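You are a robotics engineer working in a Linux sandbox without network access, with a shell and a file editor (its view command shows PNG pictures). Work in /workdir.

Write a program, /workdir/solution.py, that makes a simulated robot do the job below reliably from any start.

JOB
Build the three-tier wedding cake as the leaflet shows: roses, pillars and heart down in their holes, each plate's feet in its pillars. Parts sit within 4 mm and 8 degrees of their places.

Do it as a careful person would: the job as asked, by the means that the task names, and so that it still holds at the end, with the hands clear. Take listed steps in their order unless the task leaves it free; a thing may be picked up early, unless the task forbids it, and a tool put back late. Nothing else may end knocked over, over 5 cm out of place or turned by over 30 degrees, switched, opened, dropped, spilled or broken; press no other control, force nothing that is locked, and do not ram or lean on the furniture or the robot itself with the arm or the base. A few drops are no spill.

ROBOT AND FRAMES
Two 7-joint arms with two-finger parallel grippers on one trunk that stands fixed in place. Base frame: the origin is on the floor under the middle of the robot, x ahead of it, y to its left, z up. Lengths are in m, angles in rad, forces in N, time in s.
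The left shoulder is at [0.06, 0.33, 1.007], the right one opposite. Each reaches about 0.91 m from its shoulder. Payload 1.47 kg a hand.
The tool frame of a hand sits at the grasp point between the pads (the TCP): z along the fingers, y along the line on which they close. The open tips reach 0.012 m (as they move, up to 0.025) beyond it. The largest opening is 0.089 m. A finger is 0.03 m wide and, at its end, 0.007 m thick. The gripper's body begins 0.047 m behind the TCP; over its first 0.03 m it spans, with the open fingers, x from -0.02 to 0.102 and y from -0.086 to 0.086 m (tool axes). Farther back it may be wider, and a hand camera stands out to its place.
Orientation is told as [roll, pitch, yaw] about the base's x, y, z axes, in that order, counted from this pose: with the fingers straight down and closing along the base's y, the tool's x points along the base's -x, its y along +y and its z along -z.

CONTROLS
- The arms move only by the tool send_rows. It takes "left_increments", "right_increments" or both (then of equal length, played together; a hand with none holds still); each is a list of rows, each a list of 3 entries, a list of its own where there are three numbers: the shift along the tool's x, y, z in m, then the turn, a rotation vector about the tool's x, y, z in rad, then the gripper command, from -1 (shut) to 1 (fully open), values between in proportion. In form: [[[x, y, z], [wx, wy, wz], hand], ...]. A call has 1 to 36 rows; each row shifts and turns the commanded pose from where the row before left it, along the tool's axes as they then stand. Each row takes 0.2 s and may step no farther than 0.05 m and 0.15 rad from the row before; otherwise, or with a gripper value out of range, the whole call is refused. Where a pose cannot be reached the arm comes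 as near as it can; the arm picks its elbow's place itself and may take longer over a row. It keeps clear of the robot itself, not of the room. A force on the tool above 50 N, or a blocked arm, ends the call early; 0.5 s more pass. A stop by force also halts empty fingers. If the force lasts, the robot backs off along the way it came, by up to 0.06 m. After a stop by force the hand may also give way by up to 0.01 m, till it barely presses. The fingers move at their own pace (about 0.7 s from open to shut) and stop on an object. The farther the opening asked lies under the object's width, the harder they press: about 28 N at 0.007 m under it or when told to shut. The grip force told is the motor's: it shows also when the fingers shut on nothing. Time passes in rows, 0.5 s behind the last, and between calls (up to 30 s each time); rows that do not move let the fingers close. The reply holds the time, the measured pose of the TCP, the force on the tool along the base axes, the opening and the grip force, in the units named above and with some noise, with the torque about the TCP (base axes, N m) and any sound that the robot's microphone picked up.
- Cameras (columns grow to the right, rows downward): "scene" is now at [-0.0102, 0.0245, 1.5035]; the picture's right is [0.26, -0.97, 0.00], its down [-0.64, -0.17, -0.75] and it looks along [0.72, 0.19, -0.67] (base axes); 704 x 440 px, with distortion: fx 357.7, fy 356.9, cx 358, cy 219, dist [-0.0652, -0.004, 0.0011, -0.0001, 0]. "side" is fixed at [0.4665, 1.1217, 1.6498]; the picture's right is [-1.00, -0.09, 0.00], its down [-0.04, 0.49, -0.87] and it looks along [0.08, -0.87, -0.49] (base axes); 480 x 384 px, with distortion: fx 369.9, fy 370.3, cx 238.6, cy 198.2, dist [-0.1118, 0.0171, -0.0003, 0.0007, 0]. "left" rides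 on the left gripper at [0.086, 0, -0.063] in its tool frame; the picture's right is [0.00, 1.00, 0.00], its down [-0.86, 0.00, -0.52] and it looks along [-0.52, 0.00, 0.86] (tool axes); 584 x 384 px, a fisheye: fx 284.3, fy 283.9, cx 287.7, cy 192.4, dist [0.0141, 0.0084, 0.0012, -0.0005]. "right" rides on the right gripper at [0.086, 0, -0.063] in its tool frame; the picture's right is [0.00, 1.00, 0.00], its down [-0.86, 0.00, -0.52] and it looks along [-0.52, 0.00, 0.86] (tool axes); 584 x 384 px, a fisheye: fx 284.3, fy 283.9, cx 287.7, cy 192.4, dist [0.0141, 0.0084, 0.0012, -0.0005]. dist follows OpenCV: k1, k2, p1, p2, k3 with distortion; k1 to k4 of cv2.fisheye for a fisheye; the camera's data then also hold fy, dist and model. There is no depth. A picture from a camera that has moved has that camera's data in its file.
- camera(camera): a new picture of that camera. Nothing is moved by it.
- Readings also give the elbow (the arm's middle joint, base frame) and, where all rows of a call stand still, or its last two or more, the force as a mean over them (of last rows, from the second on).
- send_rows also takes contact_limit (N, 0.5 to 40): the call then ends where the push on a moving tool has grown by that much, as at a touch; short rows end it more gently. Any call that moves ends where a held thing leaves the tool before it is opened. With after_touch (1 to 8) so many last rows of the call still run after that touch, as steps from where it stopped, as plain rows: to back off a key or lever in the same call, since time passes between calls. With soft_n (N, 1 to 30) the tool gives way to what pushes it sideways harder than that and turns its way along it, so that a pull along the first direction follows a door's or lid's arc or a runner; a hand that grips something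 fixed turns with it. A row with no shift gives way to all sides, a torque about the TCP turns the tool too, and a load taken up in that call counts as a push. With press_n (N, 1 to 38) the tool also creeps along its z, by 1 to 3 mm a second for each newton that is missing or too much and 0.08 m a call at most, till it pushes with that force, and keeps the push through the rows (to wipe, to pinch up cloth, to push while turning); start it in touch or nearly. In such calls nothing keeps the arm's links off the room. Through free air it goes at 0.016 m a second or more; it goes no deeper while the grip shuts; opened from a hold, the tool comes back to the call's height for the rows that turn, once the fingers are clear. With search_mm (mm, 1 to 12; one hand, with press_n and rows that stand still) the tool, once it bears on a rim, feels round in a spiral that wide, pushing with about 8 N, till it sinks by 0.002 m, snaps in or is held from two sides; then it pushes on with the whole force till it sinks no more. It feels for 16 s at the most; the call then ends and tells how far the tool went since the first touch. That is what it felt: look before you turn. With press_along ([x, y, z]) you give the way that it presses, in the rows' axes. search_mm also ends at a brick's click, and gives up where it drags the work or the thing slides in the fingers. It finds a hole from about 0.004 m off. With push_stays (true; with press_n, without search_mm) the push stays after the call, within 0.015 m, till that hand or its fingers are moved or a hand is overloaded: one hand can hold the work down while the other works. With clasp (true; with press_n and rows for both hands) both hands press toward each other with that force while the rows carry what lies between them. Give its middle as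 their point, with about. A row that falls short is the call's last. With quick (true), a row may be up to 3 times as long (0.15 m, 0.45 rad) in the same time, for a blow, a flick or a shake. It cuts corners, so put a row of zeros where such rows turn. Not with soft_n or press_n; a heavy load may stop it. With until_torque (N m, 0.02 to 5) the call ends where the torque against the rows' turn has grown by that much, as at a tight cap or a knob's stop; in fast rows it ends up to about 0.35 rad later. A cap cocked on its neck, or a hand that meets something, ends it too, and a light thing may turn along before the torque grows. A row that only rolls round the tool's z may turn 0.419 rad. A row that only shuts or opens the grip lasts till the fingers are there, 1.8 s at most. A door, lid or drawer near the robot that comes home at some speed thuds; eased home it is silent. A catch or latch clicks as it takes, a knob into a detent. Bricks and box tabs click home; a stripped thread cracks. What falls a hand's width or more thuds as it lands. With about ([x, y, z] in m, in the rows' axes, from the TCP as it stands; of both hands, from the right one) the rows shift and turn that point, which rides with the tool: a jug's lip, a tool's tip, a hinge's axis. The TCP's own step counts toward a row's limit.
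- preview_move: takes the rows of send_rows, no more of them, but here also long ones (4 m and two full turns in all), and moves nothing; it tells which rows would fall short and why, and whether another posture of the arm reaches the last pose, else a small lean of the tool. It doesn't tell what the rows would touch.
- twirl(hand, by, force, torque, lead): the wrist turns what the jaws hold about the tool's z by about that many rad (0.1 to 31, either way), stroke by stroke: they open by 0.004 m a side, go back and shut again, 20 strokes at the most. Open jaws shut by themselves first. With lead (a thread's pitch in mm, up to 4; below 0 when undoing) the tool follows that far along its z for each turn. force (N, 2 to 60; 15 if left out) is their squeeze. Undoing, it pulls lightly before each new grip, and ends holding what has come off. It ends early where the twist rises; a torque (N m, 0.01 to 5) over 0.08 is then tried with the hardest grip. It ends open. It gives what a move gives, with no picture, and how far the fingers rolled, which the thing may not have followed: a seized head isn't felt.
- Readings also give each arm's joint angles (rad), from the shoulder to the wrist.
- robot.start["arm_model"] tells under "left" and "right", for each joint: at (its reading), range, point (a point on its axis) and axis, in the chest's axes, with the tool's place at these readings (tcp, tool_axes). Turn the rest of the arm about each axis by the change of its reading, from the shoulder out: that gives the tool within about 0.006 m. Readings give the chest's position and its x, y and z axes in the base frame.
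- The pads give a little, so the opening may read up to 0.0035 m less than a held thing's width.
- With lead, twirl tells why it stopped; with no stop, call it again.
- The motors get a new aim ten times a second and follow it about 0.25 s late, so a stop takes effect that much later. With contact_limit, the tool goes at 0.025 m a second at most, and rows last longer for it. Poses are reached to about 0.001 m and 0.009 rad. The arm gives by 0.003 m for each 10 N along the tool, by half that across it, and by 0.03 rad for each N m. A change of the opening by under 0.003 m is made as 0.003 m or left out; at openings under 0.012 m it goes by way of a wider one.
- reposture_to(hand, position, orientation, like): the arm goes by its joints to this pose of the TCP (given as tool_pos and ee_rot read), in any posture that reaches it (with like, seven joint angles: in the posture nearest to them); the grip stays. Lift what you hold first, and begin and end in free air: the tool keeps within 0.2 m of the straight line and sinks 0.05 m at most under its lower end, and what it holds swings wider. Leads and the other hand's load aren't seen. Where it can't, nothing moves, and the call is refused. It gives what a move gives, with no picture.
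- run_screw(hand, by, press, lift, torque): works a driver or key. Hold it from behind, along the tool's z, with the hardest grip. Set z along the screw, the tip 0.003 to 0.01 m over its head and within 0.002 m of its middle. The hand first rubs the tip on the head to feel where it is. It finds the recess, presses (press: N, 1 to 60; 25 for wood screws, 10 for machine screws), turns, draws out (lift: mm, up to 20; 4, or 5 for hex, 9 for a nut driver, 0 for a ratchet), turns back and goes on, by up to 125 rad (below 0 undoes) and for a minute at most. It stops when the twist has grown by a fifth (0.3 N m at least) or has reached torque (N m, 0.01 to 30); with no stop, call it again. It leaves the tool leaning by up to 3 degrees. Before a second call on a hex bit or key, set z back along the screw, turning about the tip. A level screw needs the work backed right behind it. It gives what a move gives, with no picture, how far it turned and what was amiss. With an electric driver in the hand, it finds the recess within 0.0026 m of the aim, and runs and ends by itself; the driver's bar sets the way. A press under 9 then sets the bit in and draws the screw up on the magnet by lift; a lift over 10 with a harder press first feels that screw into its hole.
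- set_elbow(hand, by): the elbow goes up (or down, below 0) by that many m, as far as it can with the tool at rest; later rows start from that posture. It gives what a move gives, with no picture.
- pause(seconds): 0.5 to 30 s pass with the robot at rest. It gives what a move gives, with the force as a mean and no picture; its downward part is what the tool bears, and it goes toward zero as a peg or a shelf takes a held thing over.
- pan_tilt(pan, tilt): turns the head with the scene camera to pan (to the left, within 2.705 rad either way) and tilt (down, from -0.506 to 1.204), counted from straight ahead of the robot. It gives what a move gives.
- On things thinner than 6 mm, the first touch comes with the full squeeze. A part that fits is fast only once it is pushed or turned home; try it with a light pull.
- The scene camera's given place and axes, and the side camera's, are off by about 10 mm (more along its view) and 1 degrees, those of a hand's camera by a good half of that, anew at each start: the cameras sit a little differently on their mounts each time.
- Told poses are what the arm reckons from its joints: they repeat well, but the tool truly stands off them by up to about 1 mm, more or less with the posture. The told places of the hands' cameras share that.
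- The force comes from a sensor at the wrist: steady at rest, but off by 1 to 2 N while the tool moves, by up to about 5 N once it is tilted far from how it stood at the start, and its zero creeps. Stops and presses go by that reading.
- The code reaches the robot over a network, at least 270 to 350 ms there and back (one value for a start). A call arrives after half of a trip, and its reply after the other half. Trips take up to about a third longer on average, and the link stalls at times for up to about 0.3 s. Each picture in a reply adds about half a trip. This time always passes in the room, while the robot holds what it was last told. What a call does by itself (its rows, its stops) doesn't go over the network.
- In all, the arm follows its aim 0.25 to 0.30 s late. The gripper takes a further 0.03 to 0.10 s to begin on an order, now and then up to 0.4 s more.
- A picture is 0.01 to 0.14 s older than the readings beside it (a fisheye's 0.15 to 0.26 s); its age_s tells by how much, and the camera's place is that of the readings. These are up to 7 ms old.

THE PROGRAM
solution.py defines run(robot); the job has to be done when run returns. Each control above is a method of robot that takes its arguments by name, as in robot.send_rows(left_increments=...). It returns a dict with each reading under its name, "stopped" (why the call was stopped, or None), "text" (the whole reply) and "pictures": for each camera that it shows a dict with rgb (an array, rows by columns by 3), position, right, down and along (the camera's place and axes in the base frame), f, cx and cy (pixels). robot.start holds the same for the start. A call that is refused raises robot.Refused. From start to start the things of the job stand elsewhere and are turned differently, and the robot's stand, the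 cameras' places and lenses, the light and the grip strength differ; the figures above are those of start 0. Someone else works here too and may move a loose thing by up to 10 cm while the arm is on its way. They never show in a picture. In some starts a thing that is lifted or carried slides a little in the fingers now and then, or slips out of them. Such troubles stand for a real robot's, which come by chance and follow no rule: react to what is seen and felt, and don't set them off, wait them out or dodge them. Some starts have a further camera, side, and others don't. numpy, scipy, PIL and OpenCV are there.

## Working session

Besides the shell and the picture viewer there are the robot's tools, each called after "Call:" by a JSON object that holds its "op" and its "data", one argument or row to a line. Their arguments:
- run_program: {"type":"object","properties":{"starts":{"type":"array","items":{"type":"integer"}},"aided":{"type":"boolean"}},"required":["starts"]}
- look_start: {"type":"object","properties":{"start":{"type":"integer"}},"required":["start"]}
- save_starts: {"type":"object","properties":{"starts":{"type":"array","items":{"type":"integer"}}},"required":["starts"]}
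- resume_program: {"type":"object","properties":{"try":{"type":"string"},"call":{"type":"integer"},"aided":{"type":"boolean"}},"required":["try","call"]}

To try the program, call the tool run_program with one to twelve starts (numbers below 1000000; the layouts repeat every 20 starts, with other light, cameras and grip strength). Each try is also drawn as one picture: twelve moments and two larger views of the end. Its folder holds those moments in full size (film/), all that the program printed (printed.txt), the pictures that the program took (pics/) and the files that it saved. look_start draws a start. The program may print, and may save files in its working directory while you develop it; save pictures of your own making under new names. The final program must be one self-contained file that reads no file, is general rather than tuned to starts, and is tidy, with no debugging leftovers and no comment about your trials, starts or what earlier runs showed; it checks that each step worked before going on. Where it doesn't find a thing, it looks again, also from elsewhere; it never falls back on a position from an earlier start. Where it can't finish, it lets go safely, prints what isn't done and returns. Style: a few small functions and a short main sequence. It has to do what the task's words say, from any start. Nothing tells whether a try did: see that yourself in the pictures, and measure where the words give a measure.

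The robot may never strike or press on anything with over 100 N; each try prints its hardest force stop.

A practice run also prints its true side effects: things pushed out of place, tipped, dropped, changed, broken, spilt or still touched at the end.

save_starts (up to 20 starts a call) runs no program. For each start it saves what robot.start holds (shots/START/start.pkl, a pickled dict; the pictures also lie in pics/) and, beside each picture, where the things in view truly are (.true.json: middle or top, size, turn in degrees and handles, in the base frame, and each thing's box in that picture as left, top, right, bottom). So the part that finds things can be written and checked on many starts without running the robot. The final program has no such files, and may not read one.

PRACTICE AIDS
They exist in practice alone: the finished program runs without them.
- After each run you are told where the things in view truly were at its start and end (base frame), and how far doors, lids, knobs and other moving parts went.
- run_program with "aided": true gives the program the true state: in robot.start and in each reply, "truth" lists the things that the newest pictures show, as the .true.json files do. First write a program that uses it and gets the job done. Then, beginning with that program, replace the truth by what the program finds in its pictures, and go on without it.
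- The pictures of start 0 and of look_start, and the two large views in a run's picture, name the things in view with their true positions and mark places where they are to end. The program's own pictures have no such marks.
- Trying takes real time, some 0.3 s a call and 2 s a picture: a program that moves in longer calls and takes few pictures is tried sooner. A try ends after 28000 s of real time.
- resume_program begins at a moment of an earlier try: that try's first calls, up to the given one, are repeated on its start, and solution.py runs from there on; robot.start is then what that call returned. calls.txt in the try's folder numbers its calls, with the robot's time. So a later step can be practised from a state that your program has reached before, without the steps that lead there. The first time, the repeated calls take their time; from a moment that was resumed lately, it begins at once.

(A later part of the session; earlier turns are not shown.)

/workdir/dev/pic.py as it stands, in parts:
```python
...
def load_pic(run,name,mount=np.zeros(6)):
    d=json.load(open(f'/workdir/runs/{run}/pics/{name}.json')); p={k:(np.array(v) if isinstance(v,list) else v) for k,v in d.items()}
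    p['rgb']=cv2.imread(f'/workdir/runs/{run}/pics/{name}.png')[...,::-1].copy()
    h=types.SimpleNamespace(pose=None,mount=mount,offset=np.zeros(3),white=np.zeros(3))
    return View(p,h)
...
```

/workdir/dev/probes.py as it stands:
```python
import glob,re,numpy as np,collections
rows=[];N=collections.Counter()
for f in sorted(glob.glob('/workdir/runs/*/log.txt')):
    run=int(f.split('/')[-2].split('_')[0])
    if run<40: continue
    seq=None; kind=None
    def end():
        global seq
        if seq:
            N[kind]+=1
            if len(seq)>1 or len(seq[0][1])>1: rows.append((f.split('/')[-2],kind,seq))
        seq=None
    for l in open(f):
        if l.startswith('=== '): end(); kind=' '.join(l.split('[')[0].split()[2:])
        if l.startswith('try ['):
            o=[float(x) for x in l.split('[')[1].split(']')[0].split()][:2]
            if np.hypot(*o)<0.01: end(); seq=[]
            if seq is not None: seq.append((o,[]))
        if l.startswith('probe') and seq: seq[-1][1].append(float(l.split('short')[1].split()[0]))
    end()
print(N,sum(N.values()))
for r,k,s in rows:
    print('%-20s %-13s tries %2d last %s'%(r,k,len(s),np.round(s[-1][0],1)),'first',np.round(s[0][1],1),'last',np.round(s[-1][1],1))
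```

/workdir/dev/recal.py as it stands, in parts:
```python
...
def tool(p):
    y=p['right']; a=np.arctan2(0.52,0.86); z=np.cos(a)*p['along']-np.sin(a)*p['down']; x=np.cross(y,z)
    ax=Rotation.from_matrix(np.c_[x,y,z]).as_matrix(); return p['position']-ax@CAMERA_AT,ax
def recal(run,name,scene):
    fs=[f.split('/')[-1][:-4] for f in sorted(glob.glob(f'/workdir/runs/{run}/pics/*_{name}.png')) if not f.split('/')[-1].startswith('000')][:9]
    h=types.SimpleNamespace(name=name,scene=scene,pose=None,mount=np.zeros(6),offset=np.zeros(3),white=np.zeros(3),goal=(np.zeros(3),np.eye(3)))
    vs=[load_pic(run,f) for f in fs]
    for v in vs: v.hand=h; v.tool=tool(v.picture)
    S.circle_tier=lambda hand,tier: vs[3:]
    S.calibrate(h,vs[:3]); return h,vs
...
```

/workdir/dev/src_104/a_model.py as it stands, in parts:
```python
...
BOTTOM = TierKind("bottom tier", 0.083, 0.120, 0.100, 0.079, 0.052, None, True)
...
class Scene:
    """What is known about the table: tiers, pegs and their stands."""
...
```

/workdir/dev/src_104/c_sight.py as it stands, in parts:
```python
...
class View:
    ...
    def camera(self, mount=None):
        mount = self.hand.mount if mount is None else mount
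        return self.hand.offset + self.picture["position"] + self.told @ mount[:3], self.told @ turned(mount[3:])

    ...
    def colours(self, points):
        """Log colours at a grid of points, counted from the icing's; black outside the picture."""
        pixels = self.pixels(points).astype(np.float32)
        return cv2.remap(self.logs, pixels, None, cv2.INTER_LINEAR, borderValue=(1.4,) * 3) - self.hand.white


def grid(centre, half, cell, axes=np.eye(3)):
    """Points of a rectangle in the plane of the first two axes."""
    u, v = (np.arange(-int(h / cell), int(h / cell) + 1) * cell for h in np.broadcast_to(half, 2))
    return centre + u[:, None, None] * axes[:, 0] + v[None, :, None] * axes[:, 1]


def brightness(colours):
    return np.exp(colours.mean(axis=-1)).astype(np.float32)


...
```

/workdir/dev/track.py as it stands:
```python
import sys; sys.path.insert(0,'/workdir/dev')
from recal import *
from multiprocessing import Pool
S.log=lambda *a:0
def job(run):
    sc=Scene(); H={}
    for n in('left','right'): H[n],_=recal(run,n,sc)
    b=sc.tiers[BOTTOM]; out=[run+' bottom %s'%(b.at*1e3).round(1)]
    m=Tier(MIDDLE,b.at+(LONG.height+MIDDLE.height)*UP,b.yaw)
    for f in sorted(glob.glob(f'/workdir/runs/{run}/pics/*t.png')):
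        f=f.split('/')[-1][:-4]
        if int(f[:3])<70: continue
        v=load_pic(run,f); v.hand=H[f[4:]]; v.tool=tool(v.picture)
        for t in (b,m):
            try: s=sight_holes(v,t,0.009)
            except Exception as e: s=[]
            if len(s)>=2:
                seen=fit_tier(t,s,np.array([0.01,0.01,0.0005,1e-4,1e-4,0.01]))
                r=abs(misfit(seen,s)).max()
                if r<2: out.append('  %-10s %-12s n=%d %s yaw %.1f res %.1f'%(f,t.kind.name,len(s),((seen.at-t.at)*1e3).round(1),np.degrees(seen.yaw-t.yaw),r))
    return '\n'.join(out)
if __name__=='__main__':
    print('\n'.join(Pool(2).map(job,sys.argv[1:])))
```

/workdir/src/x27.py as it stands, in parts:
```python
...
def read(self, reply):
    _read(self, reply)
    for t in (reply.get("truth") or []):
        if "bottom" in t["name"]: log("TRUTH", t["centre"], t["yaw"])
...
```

```bash
cd /workdir && sed -i "s/l.split('short')\[1\]/l.split('short')[-1]/" dev/probes.py && python dev/probes.py; cat > solution.py <<'E'
def run(robot):
    s = robot.start
    for k in s:
        if k.endswith(("tool_pos", "force", "ee_rot", "angles", "elbow", "gap")): print(k, s[k])
    r = robot.camera(camera="scene")
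    for t in r.get("truth", []):
        if "tier" in t["name"]: print(t["name"], t["centre"], t["yaw"], t["tilt"])
E
```

```text
Counter({'yellow rose': 136, 'short pillar': 136, 'long pillar': 134, 'pink rose': 132, 'heart': 36, 'red rose': 33, None: 32}) 639
052_start70          pink rose     tries  1 last [ 0. -0.] first [17.1 -0.7] last [17.1 -0.7]
052_start70          long pillar   tries  1 last [ 0. -0.] first [17.6 -0.3] last [17.6 -0.3]
052_start71          heart         tries  2 last [ 0. -3.] first [17.  16.9] last [-0.3]
053_start70          red rose      tries  1 last [ 0. -0.] first [16.6  0.7] last [16.6  0.7]
053_start70          pink rose     tries  1 last [ 0. -0.] first [11.9  0.4] last [11.9  0.4]
053_start70          heart         tries  8 last [ 0.  -5.7] first [14.5 14.4] last [0.2]
053_start72          pink rose     tries  1 last [ 0. -0.] first [12.3  0.3] last [12.3  0.3]
053_start75          pink rose     tries  1 last [ 0. -0.] first [16.2 15.2 -0. ] last [16.2 15.2 -0. ]
053_start75          pink rose     tries  2 last [ 0. -3.] first [19.1] last [-0.5]
053_start75          red rose      tries  2 last [ 0. -3.] first [19.6] last [ 6.1 -0.4]
053_start75          pink rose     tries  1 last [ 0. -0.] first [16.4  0.7] last [16.4  0.7]
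053_start75          pink rose     tries  2 last [ 0. -3.] first [19.9] last [15.6 -0.1]
053_start75          yellow rose   tries  2 last [ 0. -3.] first [18.9] last [-1.2]
053_start75          yellow rose   tries  2 last [ 0. -3.] first [19.1] last [-0.8]
053_start75          yellow rose   tries  2 last [ 0. -3.] first [19.2] last [-0.6]
057_start76          long pillar   tries  1 last [ 0. -0.] first [18.  -0.1] last [18.  -0.1]
057_start76          heart         tries  5 last [0. 3.] first [15.8 15.9] last [0.5]
057_start78          pink rose     tries  1 last [ 0. -0.] first [13.8  0.2] last [13.8  0.2]
057_start79          yellow rose   tries  2 last [ 0. -3.] first [19.] last [-0.7]
060_start123450      pink rose     tries  2 last [ 0. -3.] first [20.4] last [0.4]
060_start123450      pink rose     tries  1 last [ 0. -0.] first [6.9 0.8] last [6.9 0.8]
060_start123450      red rose      tries  1 last [ 0. -0.] first [11.5  0.5] last [11.5  0.5]
060_start123450      pink rose     tries  2 last [ 0. -3.] first [20.1] last [10.7  0.2]
060_start123450      pink rose     tries  1 last [ 0. -0.] first [10.7  0.4] last [10.7  0.4]
060_start123450      long pillar   tries  1 last [ 0. -0.] first [11.6  0.5] last [11.6  0.5]
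060_start6125        pink rose     tries  1 last [ 0. -0.] first [6.5 0.3] last [6.5 0.3]
060_start6125        yellow rose   tries  5 last [0. 3.] first [18.6] last [-0.6]
060_start666699      pink rose     tries  1 last [ 0. -0.] first [16.2  0.4] last [16.2  0.4]
061_start194408      red rose      tries  1 last [ 0. -0.] first [7.4 0.4] last [7.4 0.4]
061_start194408      yellow rose   tries  2 last [ 0. -3.] first [19.4] last [3.7]
061_start27342       red rose      tries  1 last [ 0. -0.] first [11.   0.1] last [11.   0.1]
061_start333337      pink rose     tries  2 last [ 0. -3.] first [19.5] last [8.7 0.1]
061_start333337      long pillar   tries  1 last [ 0. -0.] first [12.9 -0.2] last [12.9 -0.2]
061_start50963       red rose      tries  1 last [ 0. -0.] first [10.6  0. ] last [10.6  0. ]
061_start50963       yellow rose   tries  2 last [ 0. -3.] first [19.1] last [-1.]
061_start700212      pink rose     tries  2 last [ 0. -3.] first [19.6] last [10.9  0.2]
061_start700212      yellow rose   tries  2 last [ 0. -3.] first [18.9] last [-1.]
061_start8101        pink rose     tries  1 last [ 0. -0.] first [ 9.4 -0.2] last [ 9.4 -0.2]
061_start8101        red rose      tries  2 last [ 0. -3.] first [19.2] last [-0.4]
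061_start8101        pink rose     tries  1 last [ 0. -0.] first [17.7  0.3] last [17.7  0.3]
061_start8101        pink rose     tries  1 last [ 0. -0.] first [16.5 -0.7] last [16.5 -0.7]
063_start208846      pink rose     tries  1 last [ 0. -0.] first [15.5 -0.9] last [15.5 -0.9]
063_start384753      pink rose     tries  1 last [ 0. -0.] first [13.6  0.3] last [13.6  0.3]
063_start384753      red rose      tries  1 last [ 0. -0.] first [16.8  0.3] last [16.8  0.3]
063_start384753      pink rose     tries  1 last [ 0. -0.] first [16.3  0. ] last [16.3  0. ]
063_start384753      yellow rose   tries  2 last [ 0. -3.] first [19.5] last [-0.4]
071_start186240      pink rose     tries  1 last [ 0. -0.] first [7.1 0.2] last [7.1 0.2]
075_start186240      None          tries  1 last [ 0. -0.] first [18.8  0.9] last [18.8  0.9]
075_start186240      None          tries  1 last [ 0. -0.] first [18.8  0.6] last [18.8  0.6]
075_start186240      None          tries  1 last [ 0. -0.] first [19.6  0.8] last [19.6  0.8]
075_start186240      None          tries  2 last [ 0. -3.] first [21.] last [0.7]
075_start186240      None          tries  1 last [ 0. -0.] first [9.3 0.9] last [9.3 0.9]
075_start186240      None          tries  1 last [ 0. -0.] first [19.   0.9] last [19.   0.9]
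076_start186240      pink rose     tries  1 last [ 0. -0.] first [17.2  0.6] last [17.2  0.6]
076_start27342       pink rose     tries  1 last [ 0. -0.] first [16.4 -0. ] last [16.4 -0. ]
076_start27342       long pillar   tries  1 last [ 0. -0.] first [12.2  0. ] last [12.2  0. ]
077_start186240      heart         tries  2 last [ 0. -3.] first [16.4 16.2] last [-1.6]
088_start186240      pink rose     tries  1 last [ 0. -0.] first [12.1 -0.2] last [12.1 -0.2]
088_start186240      red rose      tries  1 last [ 0. -0.] first [16.8  0.1] last [16.8  0.1]
088_start186240      pink rose     tries  1 last [ 0. -0.] first [16.  -0.1] last [16.  -0.1]
088_start58321       pink rose     tries  1 last [ 0. -0.] first [17.2  0.1] last [17.2  0.1]
088_start58321       red rose      tries  1 last [ 0. -0.] first [16.1 -0.7] last [16.1 -0.7]
088_start58321       yellow rose   tries  2 last [ 0. -3.] first [19.4] last [-0.3]
096_start186240      pink rose     tries  1 last [ 0. -0.] first [13.  -0.1] last [13.  -0.1]
096_start186240      pink rose     tries  1 last [ 0. -0.] first [13.7 11.3  0.2] last [13.7 11.3  0.2]
096_start27342       pink rose     tries  2 last [ 0. -3.] first [20.] last [15.2 -0.1]
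096_start27342       long pillar   tries 17 last [-5.7  0. ] first [21.1] last [2.]
096_start27342       long pillar   tries  6 last [-2.6  1.5] first [21.1] last [-0.6]
106_start35807       pink rose     tries  1 last [ 0. -0.] first [16.6  0.4] last [16.6  0.4]
106_start35807       pink rose     tries  1 last [ 0. -0.] first [11.5  0.1] last [11.5  0.1]
106_start35807       pink rose     tries  2 last [ 0. -3.] first [19.3] last [-0.3]
106_start52181       pink rose     tries  1 last [ 0. -0.] first [16.7  0.4] last [16.7  0.4]
106_start52181       pink rose     tries  1 last [ 0. -0.] first [13.8  0.3] last [13.8  0.3]
106_start52181       long pillar   tries 37 last [-2.9 -7.9] first [19.1 19. ] last [19.3 19.3]
106_start52181       long pillar   tries  3 last [ 2.6 -1.5] first [19.6 19.6] last [-0.4]
```

Call:
{"op": "resume_program", "data": {
  "try": "104_start463284",
  "call": 324,
  "aided": true
}}

```text
start 463284: the program ran to its end; ended at 591 s after 1 calls; force stops 0; side effects: none; picture: runs/107_start463284/film.png
truly, at the start (base frame, m): bottom cake tier middle [0.777, 0.035, 0.779], turned -90.0 degrees; pink sugar rose middle [0.627, -0.37, 0.762], turned -90.0 degrees; pink sugar rose middle [0.627, -0.31, 0.762], turned -90.0 degrees; pink sugar rose middle [0.627, -0.25, 0.762], turned -90.0 degrees; pink sugar rose middle [0.627, -0.19, 0.762], turned -90.0 degrees; large red sugar rose middle [0.627, -0.13, 0.765], turned -90.0 degrees; long pillar middle [0.682, 0.21, 0.783], turned -90.0 degrees; long pillar middle [0.682, 0.272, 0.783], turned -90.0 degrees; long pillar middle [0.682, 0.334, 0.783], turned -90.0 degrees; long pillar middle [0.682, 0.396, 0.783], turned -90.0 degrees; middle cake tier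 middle [0.822, 0.3, 0.79], turned -90.0 degrees; small yellow sugar rose middle [0.697, -0.37, 0.76], turned -90.0 degrees; small yellow sugar rose middle [0.697, -0.31, 0.76], turned -90.0 degrees; small yellow sugar rose middle [0.697, -0.25, 0.76], turned -90.0 degrees; small yellow sugar rose middle [0.697, -0.19, 0.76], turned -90.0 degrees; short pillar middle [0.617, 0.21, 0.773], turned -90.0 degrees
truly, at the end (base frame, m): bottom cake tier middle [0.777, 0.035, 0.779], turned -90.0 degrees; pink sugar rose middle [0.698, 0.035, 0.822], turned -93.0 degrees; pink sugar rose middle [0.778, -0.045, 0.822], turned -92.0 degrees; pink sugar rose middle [0.777, 0.113, 0.822], turned -96.0 degrees; pink sugar rose middle [0.857, 0.034, 0.822], turned -92.0 degrees; large red sugar rose middle [0.778, 0.035, 0.825], turned -90.0 degrees; long pillar middle [0.741, 0.071, 0.843], turned -90.0 degrees; long pillar middle [0.741, -0.002, 0.843], turned -90.0 degrees; long pillar middle [0.814, 0.072, 0.843], turned -89.0 degrees; long pillar middle [0.814, -0.002, 0.843], turned -89.0 degrees; middle cake tier middle [0.777, 0.035, 0.913], turned -90.0 degrees; small yellow sugar rose middle [0.725, 0.035, 0.945], turned -93.0 degrees; small yellow sugar rose middle [0.777, -0.018, 0.945], turned -91.0 degrees; small yellow sugar rose middle [0.778, 0.087, 0.945], turned -90.0 degrees; small yellow sugar rose middle [0.829, 0.034, 0.945], turned -90.0 degrees; short pillar middle [0.617, 0.21, 0.773], turned -90.0 degrees
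left_tool_pos [0.6282, 0.3956, 0.8444]
left_ee_rot [0.005, 0.995, 2.775]
left_force [0.0, -0.2, 0.5]
left_finger_gap 0.0347
left_grasp_force 0.0
left_joint angles [-1.333, 0.89, 1.07, 2.41, -0.23, -0.403, -0.85]
left_elbow [0.1619, 0.5561, 1.1719]
right_tool_pos [0.66, -0.4693, 0.938]
right_ee_rot [0.0, 1.049, 2.965]
right_force [-0.1, -0.1, 0.0]
right_finger_gap 0.0381
right_grasp_force 0.1
right_joint angles [-0.281, 0.326, 0.0, 2.354, -0.166, -0.592, 0.086]
right_elbow [0.198, -0.3701, 1.2678]
bottom cake tier [0.777, 0.035, 0.779] -90.0 0
middle cake tier [0.777, 0.035, 0.913] -90.0 0
```

```bash
cd /workdir && cat solution.py | head -20 && md5sum dev/final_f.py && ls runs | tail -4
```

```text
def run(robot):
    s = robot.start
    for k in s:
        if k.endswith(("tool_pos", "force", "ee_rot", "angles", "elbow", "gap")): print(k, s[k])
    r = robot.camera(camera="scene")
    for t in r.get("truth", []):
        if "tier" in t["name"]: print(t["name"], t["centre"], t["yaw"], t["tilt"])
e8fc17a714abec9ec374113f0c7c9348  dev/final_f.py
106_start35807
106_start463284
106_start52181
107_start463284
```

Call:
{"op": "resume_program", "data": {
  "try": "104_start463284",
  "call": 329,
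  "aided": true
}}

```text
start 463284: the program ran to its end; ended at 605 s after 1 calls; force stops 0; side effects: pillar short is still touched; picture: runs/108_start463284/film.png
truly, at the start (base frame, m): bottom cake tier middle [0.777, 0.035, 0.779], turned -90.0 degrees; pink sugar rose middle [0.627, -0.37, 0.762], turned -90.0 degrees; pink sugar rose middle [0.627, -0.31, 0.762], turned -90.0 degrees; pink sugar rose middle [0.627, -0.25, 0.762], turned -90.0 degrees; pink sugar rose middle [0.627, -0.19, 0.762], turned -90.0 degrees; large red sugar rose middle [0.627, -0.13, 0.765], turned -90.0 degrees; long pillar middle [0.682, 0.21, 0.783], turned -90.0 degrees; long pillar middle [0.682, 0.272, 0.783], turned -90.0 degrees; long pillar middle [0.682, 0.334, 0.783], turned -90.0 degrees; long pillar middle [0.682, 0.396, 0.783], turned -90.0 degrees; middle cake tier middle [0.822, 0.3, 0.79], turned -90.0 degrees; small yellow sugar rose middle [0.697, -0.37, 0.76], turned -90.0 degrees; small yellow sugar rose middle [0.697, -0.31, 0.76], turned -90.0 degrees; small yellow sugar rose middle [0.697, -0.25, 0.76], turned -90.0 degrees; small yellow sugar rose middle [0.697, -0.19, 0.76], turned -90.0 degrees; short pillar middle [0.617, 0.21, 0.773], turned -90.0 degrees
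truly, at the end (base frame, m): bottom cake tier middle [0.777, 0.035, 0.779], turned -90.0 degrees; pink sugar rose middle [0.698, 0.035, 0.822], turned -93.0 degrees; pink sugar rose middle [0.778, -0.045, 0.822], turned -92.0 degrees; pink sugar rose middle [0.777, 0.113, 0.822], turned -96.0 degrees; pink sugar rose middle [0.857, 0.034, 0.822], turned -92.0 degrees; large red sugar rose middle [0.778, 0.035, 0.825], turned -90.0 degrees; long pillar middle [0.741, 0.071, 0.843], turned -90.0 degrees; long pillar middle [0.741, -0.002, 0.843], turned -90.0 degrees; long pillar middle [0.814, 0.072, 0.843], turned -89.0 degrees; long pillar middle [0.814, -0.002, 0.843], turned -89.0 degrees; middle cake tier middle [0.777, 0.035, 0.913], turned -90.0 degrees; small yellow sugar rose middle [0.725, 0.035, 0.945], turned -93.0 degrees; small yellow sugar rose middle [0.777, -0.018, 0.945], turned -91.0 degrees; small yellow sugar rose middle [0.778, 0.087, 0.945], turned -90.0 degrees; small yellow sugar rose middle [0.829, 0.034, 0.945], turned -90.0 degrees; short pillar middle [0.617, 0.21, 0.773], turned -90.0 degrees
left_tool_pos [0.7228, 0.0397, 1.1428]
left_ee_rot [0.004, 0.993, 2.768]
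left_force [0.2, -0.2, -0.1]
left_finger_gap 0.0206
left_grasp_force 20.5
left_joint angles [0.517, 0.274, -0.115, 1.696, -0.037, 0.18, 0.079]
left_elbow [0.1761, 0.271, 1.2751]
right_tool_pos [0.6598, -0.4692, 0.9379]
right_ee_rot [0.0, 1.049, 2.965]
right_force [0.5, -0.3, 0.0]
right_finger_gap 0.0381
right_grasp_force 0.1
right_joint angles [-0.281, 0.326, 0.0, 2.354, -0.166, -0.592, 0.086]
right_elbow [0.198, -0.3699, 1.268]
bottom cake tier [0.777, 0.035, 0.779] -90.0 0
middle cake tier [0.777, 0.035, 0.913] -90.0 0
```

```bash
cd /workdir && cp dev/final_f.py solution.py && md5sum solution.py; f=runs/106_start463284/log.txt; s=$(grep -n '=== peg short' $f | head -1 | cut -d: -f1); sed -n "$s,$((s+42))p" $f | grep -v TRUTH | sed -E 's/ q \[[^]]*\]//' | cut -c1-150; grep -E '^===|^refresh' $f | tail -20 | cut -c1-120; python dev/track.py 106_start463284 | tail -14
```

```text
e8fc17a714abec9ec374113f0c7c9348  solution.py
=== peg short pillar [0.6175 0.21   0.7607] -> [0.8035 0.0091 0.9467]
plan left [ 57.     -20.9112 -20.9112] [12.4, 2.5] [0.6175 0.3945 0.7607]
right rows 2 at [0.6707 0.0227 1.001 ] err [-0.2818  0.1024 -0.0645] F [ 0.1 -0.5  0. ] gap 0.0381 t 592.3 G 0.1 
right reposture [ 0.6011 -0.4594  0.9674] err [ 0.1667  0.1746 -0.2447] dq 0.04 gap 0.0381 t 595.4 
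right rows 2 at [ 0.661  -0.4693  0.9377] err [0.9783 0.6935 0.0553] F [0.2 0.  0. ] gap 0.0381 t 596.6 G 0.1 
left rows 2 at [0.6005 0.4596 0.9379] err [-0.2379 -0.266   0.2624] F [0.3 0.1 0.7] gap 0.014 t 598.2 G 0.0 
left reposture [0.5705 0.4176 0.8752] err [-0.3977 -0.0341  0.5249] dq 0.06 gap 0.014 t 600.8 
left rows 2 at [0.6266 0.3967 0.8443] err [-0.3458  0.4812 -0.3751] F [ 0.4 -0.1  0.2] gap 0.014 t 602.0 G 0.0 
left rows 1 at [0.6264 0.3963 0.8451] err [-0.3729 -0.1594  0.6124] F [0.1 0.2 0.3] gap 0.0347 t 603.3 G 0.0 
socket 0.8727 [0.6 0.4 0. ]
left rows 6 at [0.608  0.3983 0.7983] err [ 0.1755 -0.5261 -0.3751] F [-0.2 -0.2  0.3] gap 0.0347 t 606.0 G 0.0 
left rows 1 at [0.608  0.3983 0.7984] err [ 0.0877 -0.2631 -0.0876] F [-0.2 -0.1  0.3] gap 0.0206 t 607.5 G 21.2 
left rows 4 at [0.6076 0.398  0.8325] err [-0.3123 -0.5631  0.0124] F [-0.1  0.1  0.2] gap 0.0206 t 609.7 G 21.5 
left rows 9 at [0.6073 0.3994 1.1426] err [-0.4561  1.1185  0.1062] F [0.4 0.  0.1] gap 0.0206 t 615.2 G 21.5 
left reposture [0.7232 0.0399 1.1421] err [-0.2217  0.2083 -0.3938] dq 0.02 gap 0.0206 t 619.3 
left rows 3 at [0.7235 0.0393 1.039 ] err [ 0.0783 -0.3917  0.6175] F [ 0.3 -0.3  0. ] gap 0.0206 t 620.8 G 21.0 
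refresh 2 [-1.0647  0.013  -0.1157] 0.0788 [-0.2  0.1  0.2 -0.1]
left rows 7 at [0.7928 0.0135 1.0115] err [0.3873 0.5688 0.2332] F [0.3 0.4 0.4] gap 0.0206 t 623.7 G 20.6 
try [ 0. -0.  0.]
left rows 19 at [0.7924 0.013  0.9837] err [-0.0127  0.0688  0.4332] F [ 0.1 -0.1  0.2] gap 0.0206 t 628.4 G 21.1 
probe short pillar [0. 0. 0.] short -0.5668 [-0.2 -0.5 -0.2]
left rows 1 at [0.7924 0.0129 0.9837] err [-0.0127 -0.0312  0.4332] F [0.3 0.2 0.3] gap 0.0353 t 629.7 G 0.1 
left rows 6 at [0.8125 0.0116 1.0315] err [0.6306 0.775  0.9406] F [-0.1  0.   0.7] gap 0.0353 t 631.8 G 0.1 
=== tier middle tier
=== peg yellow rose [ 0.697  -0.1905  0.7607] -> [0.83   0.0346 0.9467]
refresh 5 [-0.4485  0.0523 -0.7361] 0.0932 [ 0.2 -0.1 -0.1  0.   0.  -0.2 -0.2  0.1  0.2  0. ]
=== peg yellow rose [ 0.6985 -0.2505  0.7607] -> [0.7779 0.0865 0.9467]
refresh 6 [-0.5046 -0.1617 -0.6347] 0.1133 [-0.1 -0.   0.1  0.1 -0.1 -0.3 -0.   0.1  0.1  0.1  0.1 -0.1]
=== peg yellow rose [ 0.6985 -0.3105  0.7607] -> [ 0.7781 -0.0175  0.9467]
refresh 6 [-0.6749 -0.2077 -0.7557] 0.139 [-0.1  0.2  0.1 -0.  -0.1 -0.2 -0.2 -0.   0.1  0.   0.1 -0.1]
=== peg yellow rose [ 0.697  -0.3705  0.7607] -> [0.726  0.0344 0.9467]
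refresh 5 [-0.5455 -0.2408 -0.3158] 0.1606 [ 0.   0.2 -0.  -0.2 -0.1 -0.   0.  -0.   0.2 -0.1]
=== peg short pillar [0.6175 0.21   0.7607] -> [0.8035 0.0091 0.9467]
refresh 2 [-1.0647  0.013  -0.1157] 0.0788 [-0.2  0.1  0.2 -0.1]
=== peg short pillar [0.6175 0.21   0.7607] -> [0.8034 0.06   0.9467]
refresh 2 [-0.6953 -0.1336 -0.1696] 0.0745 [-0.2 -0.1  0.2  0. ]
=== peg short pillar [0.6175 0.21   0.7607] -> [0.7526 0.009  0.9467]
refresh 2 [-0.2996  0.2564 -0.0888] -0.2098 [-0.1  0.2  0.1 -0.2]
=== peg short pillar [0.6175 0.21   0.7607] -> [0.7525 0.0599 0.9467]
refresh 1 [ 0.038   0.7192 -0.0009] 0.0844 [ 0. -0.]
=== tier top tier
=== peg heart [ 0.6955 -0.132   0.7607] -> [0.7769 0.0341 1.0487]
refresh 1 [ 0.8049 -0.2583  0.0038] -0.6492 [-0.  0.]
  228_left   bottom tier  n=2 [-0.1 -0.3 -0.1] yaw -0.0 res 0.1
  289_right  middle tier  n=4 [ 0.7  0.5 10.5] yaw -0.0 res 0.5
  293_right  middle tier  n=8 [ 0.   0.4 -0.8] yaw 0.2 res 0.2
  295_right  middle tier  n=8 [ 0.   0.4 -0.8] yaw 0.2 res 0.2
  314_right  middle tier  n=5 [-0.3  0.5 -0.8] yaw 0.2 res 0.3
  332_right  middle tier  n=6 [-0.1  0.3 -0.6] yaw 0.2 res 0.3
  337_right  middle tier  n=2 [ 0.1  0.6 -0.1] yaw 0.2 res 0.2
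  350_right  middle tier  n=6 [-0.2  0.2 -0.8] yaw 0.2 res 0.2
  355_right  middle tier  n=2 [ 0.3 -0.2 -0.3] yaw 0.2 res 0.3
  368_right  middle tier  n=5 [-0.1  0.2 -0.3] yaw 0.2 res 0.2
  374_right  middle tier  n=2 [-0.5  0.6 -0.2] yaw 0.2 res 0.2
  391_left   middle tier  n=2 [-0.7  0.5 -0.1] yaw 0.1 res 0.2
  407_left   middle tier  n=2 [-0.2  0.3 -0.2] yaw 0.1 res 0.2
  425_left   middle tier  n=2 [ 0.1  0.6 -0.1] yaw -0.2 res 0.1
```

```bash
cd /workdir && python - <<'E'
from PIL import Image
import glob
a='runs/104_start463284/pics/'; b='runs/106_start463284/pics/'
print(sorted(f.split('/')[-1] for f in glob.glob(b+'*.png'))[-46:])
E
for p in 365_right 373_left 381_left 386_left 390_left 407_left 424_left 193_left 214_left 235_left; do echo $p $(cut -c1-160 runs/104_start463284/pics/$p.json); done
```

```text
['293_right.png', '295_right.png', '305_right.png', '308_right.png', '314_right.png', '319_right.png', '323_right.png', '326_right.png', '332_right.png', '337_right.png', '342_right.png', '345_right.png', '350_right.png', '355_right.png', '360_right.png', '363_right.png', '368_right.png', '374_right.png', '382_left.png', '385_left.png', '391_left.png', '396_left.png', '400_left.png', '403_left.png', '407_left.png', '413_left.png', '417_left.png', '420_left.png', '425_left.png', '430_left.png', '435_left.png', '438_left.png', '442_left.png', '447_left.png', '454_left.png', '455_right.png', '463_right.png', '469_right.png', '470_left.png', '472_left.png', '476_left.png', '479_left.png', '488_right.png', '491_right.png', '496_right.png', '501_right.png']
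365_right {"position": [0.7254, 0.0377, 1.1083], "right": [0.2021, -0.9794, 0.0025], "down": [-0.8821, -0.1832, -0.4341], "along": [0.4255, 0.0855, -0.9008], "f": 284.3,
373_left {"position": [0.6222, 0.3987, 0.9517], "right": [-0.3631, -0.9317, 0.001], "down": [-0.8392, 0.3265, -0.435], "along": [0.4049, -0.1588, -0.9004], "f": 284.3, "
381_left {"position": [0.7167, 0.0418, 1.1414], "right": [-0.3646, -0.9311, -0.002], "down": [-0.8385, 0.3293, -0.4343], "along": [0.405, -0.1566, -0.9008], "f": 284.3,
386_left {"position": [0.8064, 0.0108, 1.1376], "right": [-0.3569, -0.9341, 0.0056], "down": [-0.8413, 0.3187, -0.4366], "along": [0.406, -0.1605, -0.8996], "f": 284.3,
390_left {"position": [0.6224, 0.3373, 0.9518], "right": [-0.3619, -0.9322, 0.0029], "down": [-0.8405, 0.3249, -0.4336], "along": [0.4033, -0.1593, -0.9011], "f": 284.3,
407_left {"position": [0.6208, 0.2766, 0.9524], "right": [-0.3628, -0.9318, -0.0016], "down": [-0.8377, 0.3269, -0.4373], "along": [0.408, -0.1574, -0.8994], "f": 284.3,
424_left {"position": [0.6211, 0.2144, 0.9519], "right": [-0.3621, -0.9321, 0.0024], "down": [-0.8397, 0.3251, -0.4351], "along": [0.4048, -0.1597, -0.9004], "f": 284.3,
193_left {"position": [0.8172, 0.0023, 1.0315], "right": [-0.3564, -0.9343, 0.0039], "down": [-0.841, 0.319, -0.437], "along": [0.407, -0.159, -0.8995], "f": 284.3, "cx"
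214_left {"position": [0.8175, 0.0751, 1.0315], "right": [-0.3578, -0.9338, 0.003], "down": [-0.8411, 0.3208, -0.4354], "along": [0.4056, -0.1583, -0.9002], "f": 284.3,
235_left {"position": [0.7451, 0.0021, 1.0329], "right": [-0.3596, -0.9331, 0.0018], "down": [-0.8393, 0.3227, -0.4374], "along": [0.4075, -0.1587, -0.8992], "f": 284.3,
```

```bash
cd /workdir && cat > dev/track3.py <<'E'
import sys; sys.path.insert(0,'/workdir/dev')
from recal import *
S.log=lambda *a:0
A,B='104_start463284','106_start463284'
sc=Scene(); H={}
for n in('left','right'): H[n],_=recal(A,n,sc)
b=sc.tiers[BOTTOM]
def view(run,f):
    v=load_pic(run,f); v.hand=H[f[4:]]; v.tool=tool(v.picture); return v
def shift(va,vb,P):
    a,c=[cv2.GaussianBlur(v.colours(P).mean(-1).astype(np.float32),(0,0),1.5) for v in (va,vb)]
    W=np.eye(2,3,dtype=np.float32)
    try: cc,W=cv2.findTransformECC(c,a,W,cv2.MOTION_TRANSLATION,(3,100,1e-5))
    except Exception: return None
    return (W[::-1,2]*0.4).round(1),round(cc,2)
for fa,fb in (('359_right','368_right'),('365_right','374_right'),('373_left','382_left'),('381_left','391_left'),('390_left','400_left'),('407_left','417_left')):
    va,vb=view(A,fa),view(B,fb)
    z=b.at[2]-BOTTOM.height+0.003
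    side=1 if 'left' in fa else -1
    P=grid(np.array([b.at[0]-0.035,b.at[1]+0.112*side,z]),(0.03,0.018),0.0004)
    M=grid(np.array([b.at[0],b.at[1],0.947]),(0.05,0.05),0.0004)
    R=grid(np.array([0.822,0.300,0.763]),(0.05,0.05),0.0004)
    print(fa,fb,'cam diff',((va.camera()[0]-vb.camera()[0])*1e3).round(1),'plate',shift(va,vb,P),'middle top',shift(va,vb,M),'riser',shift(va,vb,R))
E
python dev/track3.py
```

```text
359_right 368_right cam diff [-1.5 -0.2 -1.5] plate (array([-0. , -0.1], dtype=float32), 1.0) middle top (array([-0.3,  1. ], dtype=float32), 0.99) riser (array([-0.6, -0.3], dtype=float32), 0.99)
365_right 374_right cam diff [ 0.7  1.4 -0.1] plate (array([0.2, 0.8], dtype=float32), 0.99) middle top (array([0.5, 0.7], dtype=float32), 1.0) riser (array([ 0.8, -0.3], dtype=float32), 0.99)
373_left 382_left cam diff [ 1.3 -0.6 -0.2] plate (array([-1.4, -4.3], dtype=float32), 0.98) middle top None riser (array([-1.6, -3.9], dtype=float32), 1.0)
381_left 391_left cam diff [-0.7 -0.5 -3.8] plate (array([0. , 1.4], dtype=float32), 0.95) middle top (array([-1.3, -0.8], dtype=float32), 0.96) riser (array([-1.4, -4.2], dtype=float32), 1.0)
390_left 400_left cam diff [ 1.  -0.2  0. ] plate (array([-0.4, -5. ], dtype=float32), 0.98) middle top None riser (array([-1.2, -4.5], dtype=float32), 0.99)
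407_left 417_left cam diff [-0.8  0.1  0.6] plate (array([-1.3, -4.7], dtype=float32), 0.99) middle top None riser (array([-2.7, -4.5], dtype=float32), 0.99)
```

```bash
cd /workdir && cat >> dev/track3.py <<'E'
print()
from PIL import Image
out=[]
for fa,fb in (('365_right','374_right'),('373_left','382_left'),('381_left','391_left'),('477_right','488_right')):
    va,vb=view(A,fa),view(B,fb)
    P=grid(np.array([0.80,0.05,0.738]),(0.28,0.56),0.001)[::-1,::-1]
    a,c=[np.clip(brightness(v.colours(P))*330,0,255) for v in (va,vb)]
    out.append(np.dstack([a,c,c]).astype(np.uint8))
im=np.vstack([np.hstack(out[:2]),np.hstack(out[2:])])
Image.fromarray(im).resize((im.shape[1]*3//4,im.shape[0]*3//4),Image.LANCZOS).save('dev/m.png')
E
python dev/track3.py >/dev/null
```

```text
(no output)
```

View /workdir/dev/m.png

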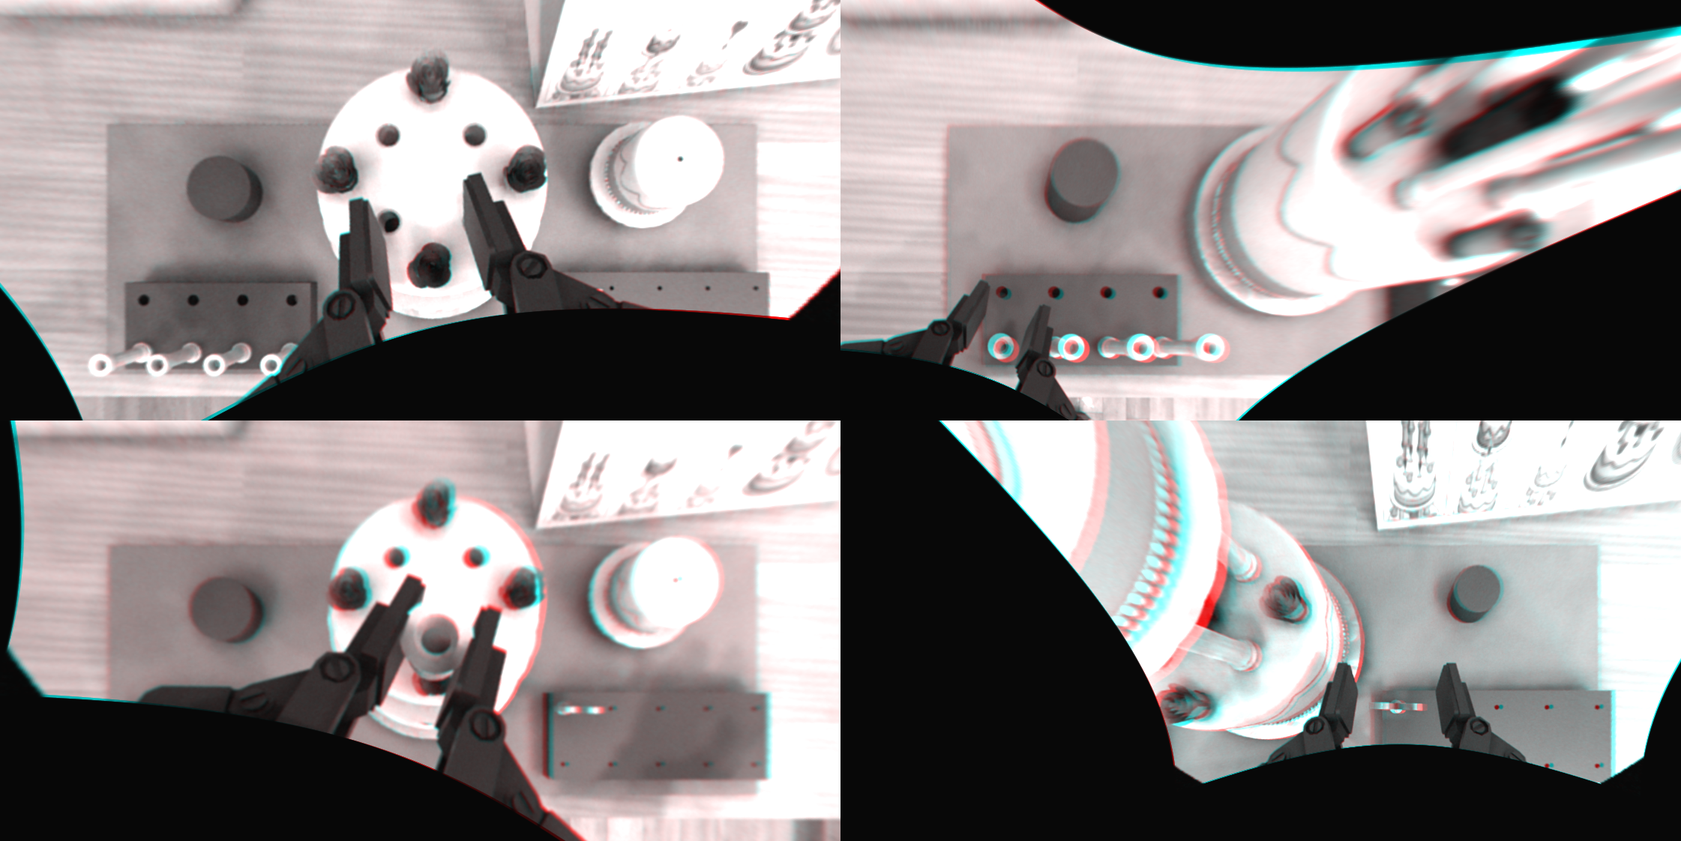

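```bash
cd /workdir && cat > dev/track4.py <<'E'
exec(open('/workdir/dev/track3.py').read().split("for fa,fb in")[0])
def sh(va,vb,c,h):
    P=grid(np.array(c),h,0.0004); return shift(va,vb,P)
for fa,fb in (('365_right','374_right'),('381_left','391_left'),('398_left','407_left'),('477_right','488_right')):
    va,vb=view(A,fa),view(B,fb)
    print(fa,'leaflet',sh(va,vb,(0.97,-0.16,0.738),(0.05,0.07)),'| mat corner R',sh(va,vb,(0.91,-0.40,0.738),(0.03,0.03)),'| mat corner L',sh(va,vb,(0.91,0.465,0.738),(0.03,0.03)),'| wood',sh(va,vb,(0.98,0.30,0.738),(0.05,0.1)))
E
python dev/track4.py; grep -h -o '"name": "[^"]*"' shots/4/pics/*.true.json | sort | uniq -c; python - <<'E'
from PIL import Image
d='/workdir/runs/104_start463284/film/'
im=[Image.open(d+f) for f in ('08_495s.png','09_643s.png')]
print(im[0].size)
import numpy as np
a,b=[np.array(i.convert('L')) for i in im]
Image.fromarray(np.dstack([b,a,a])).resize((im[0].size[0]*2,im[0].size[1]*2),Image.LANCZOS).save('/workdir/dev/m.png')
E
```

```text
365_right leaflet (array([ 0.4, -0.4], dtype=float32), 0.99) | mat corner R (array([ 0.2, -0.5], dtype=float32), 0.99) | mat corner L (array([ 0.2, -0.2], dtype=float32), 0.95) | wood (array([ 0.4, -1.4], dtype=float32), 0.94)
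381_left leaflet (array([ 0.6, -0.1], dtype=float32), 0.99) | mat corner R (array([ 0.8, -4.8], dtype=float32), 0.99) | mat corner L (array([-1.1, -3. ], dtype=float32), 0.98) | wood (array([ 0.1, -0.1], dtype=float32), 0.96)
398_left leaflet (array([ 1.6, -0. ], dtype=float32), 0.99) | mat corner R (array([-0.1, -3.5], dtype=float32), 0.99) | mat corner L (array([-0.7, -3.9], dtype=float32), 0.99) | wood (array([-0.1, -0.5], dtype=float32), 0.91)
477_right leaflet (array([0.1, 0.1], dtype=float32), 0.99) | mat corner R (array([ 0.3, -4.1], dtype=float32), 0.99) | mat corner L None | wood (array([-13.3, -13.9], dtype=float32), 0.99)
      4 "name": "bottom cake tier"
      4 "name": "large red sugar rose"
     16 "name": "long pillar"
      4 "name": "middle cake tier"
     16 "name": "pink sugar rose"
      4 "name": "short pillar"
     16 "name": "small yellow sugar rose"
(640, 400)
```

View /workdir/dev/m.png

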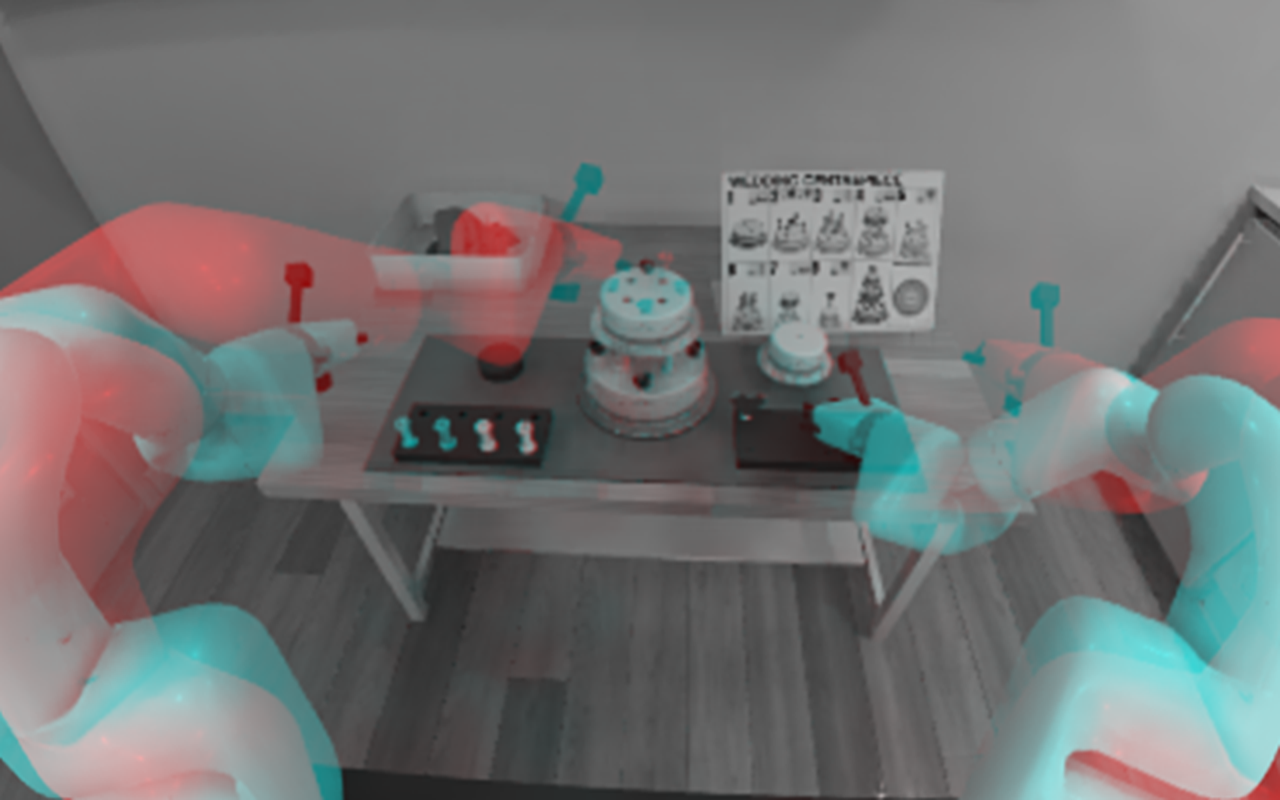

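```bash
cd /workdir && cat > dev/matscan.py <<'E'
import glob,cv2,numpy as np
res=[]
for d in sorted(glob.glob('/workdir/runs/*_start*')):
    fs=sorted(glob.glob(d+'/film/*.png'))
    if len(fs)<12: continue
    T=int(fs[-1].split('_')[-1][:-5])
    a,b=[cv2.imread(f,0).astype(np.float32) for f in (fs[0],fs[-1])]
    rgb=cv2.imread(fs[0]).astype(np.float32)
    res.append((d.split('/')[-1],T,a,b))
print(len(res))
import pickle
sel=[r for r in res if r[1]>500]
print(len(sel))
im=np.vstack([np.hstack([np.dstack([r[2],r[2],r[3]])[100:290,130:530] for r in sel[i:i+4]]) for i in (len(sel)-24,len(sel)-20,len(sel)-16,len(sel)-12)])
cv2.imwrite('/workdir/dev/m.png',im.astype(np.uint8)); print([r[0] for r in sel[-24:-8]])
E
python dev/matscan.py; grep -l Trouble runs/*/printed.txt | wc -l; grep -h Trouble runs/*/printed.txt | sort | uniq -c | sort -rn | head -30; sed -n '330,420p' src/c_sight.py
```

```text
173
165
['097_start27342', '098_start186240', '099_start186240', '100_start186240', '101_start27342', '102_start27342', '103_start27342', '104_start19403', '104_start257890', '104_start310460', '104_start35807', '104_start43671', '104_start463284', '104_start52181', '104_start604128', '104_start76545']
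37
     13 Trouble: the top tier lies too low for the fingers
      9 Trouble: the left arm did not arrive (out of reach)
      8     raise Trouble(f"the {self.name} arm did not arrive ({stopped or 'out of reach'})")
      7 Trouble: the top tier is not where it should be
      5 Trouble: the top tier was not found
      5 Trouble: the middle tier's holes are not where they were
      5 Trouble: the middle tier lies too low for the fingers
      5 <run_path>.Trouble: the left arm did not arrive (out of reach)
      3 Trouble: practice: put back the top tier
      3 Trouble: practice: put back the middle tier
      3 Trouble: practice drop
      3 Trouble: no hand can bring the pink rose to its hole
      2 Trouble: the top tier's feet did not go into the pillars
      2 Trouble: the top tier could not be propped up
      2 Trouble: the right arm did not arrive (out of reach)
      2 Trouble: the pink rose did not go into its hole
      2 Trouble: the middle tier is not held firmly
      2 Trouble: practice: check of the short pillar
      2 Trouble: practice: check of the pink rose
      2 Trouble: practice: check of the heart
      1 m 9.6/2; m 12.9/2; m 13.4/1; t 7.7/-3; t 12.7/1; t 11.5/-6; t 5.9/-11; t 11.5/-13; Trouble: the right arm did not arrive (out of reach)
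      1 m 13.7/-3; Trouble: the left arm was stopped (stopped (left hand): the force on the tool passed its limit at 50 N (the readings are from after the stop); the commanded pose is now the measured one)
      1 m 12.3/0; m 12.4/-1; Trouble: the left arm did not arrive (out of reach)
      1 m 12.2/3; m 12.5/3; m 11.4/5; t 13.3/-2; t 12.7/1; Trouble: the right arm did not arrive (stopped in row 5 (right hand): the held thing left the tool; the commanded pose is now the measured one)
      1 m 11.4/2; Trouble: the middle tier is not held firmly
      1 Trouble: the top tier's rim does not lie flat between the fingers
      1 Trouble: the right arm did not arrive (stopped in row 8 (right hand): the held thing left the tool; the commanded pose is now the measured one)
      1 Trouble: the right arm did not arrive (stopped in row 6 (right hand): the held thing left the tool; the commanded pose is now the measured one)
      1 Trouble: the right arm did not arrive (stopped in row 6 (right hand): the arm was blocked (forearm on something outside); the commanded pose is now the measured one)
      1 Trouble: the right arm did not arrive (stopped in row 4 (right hand): the held thing left the tool; the commanded pose is now the measured one)
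```

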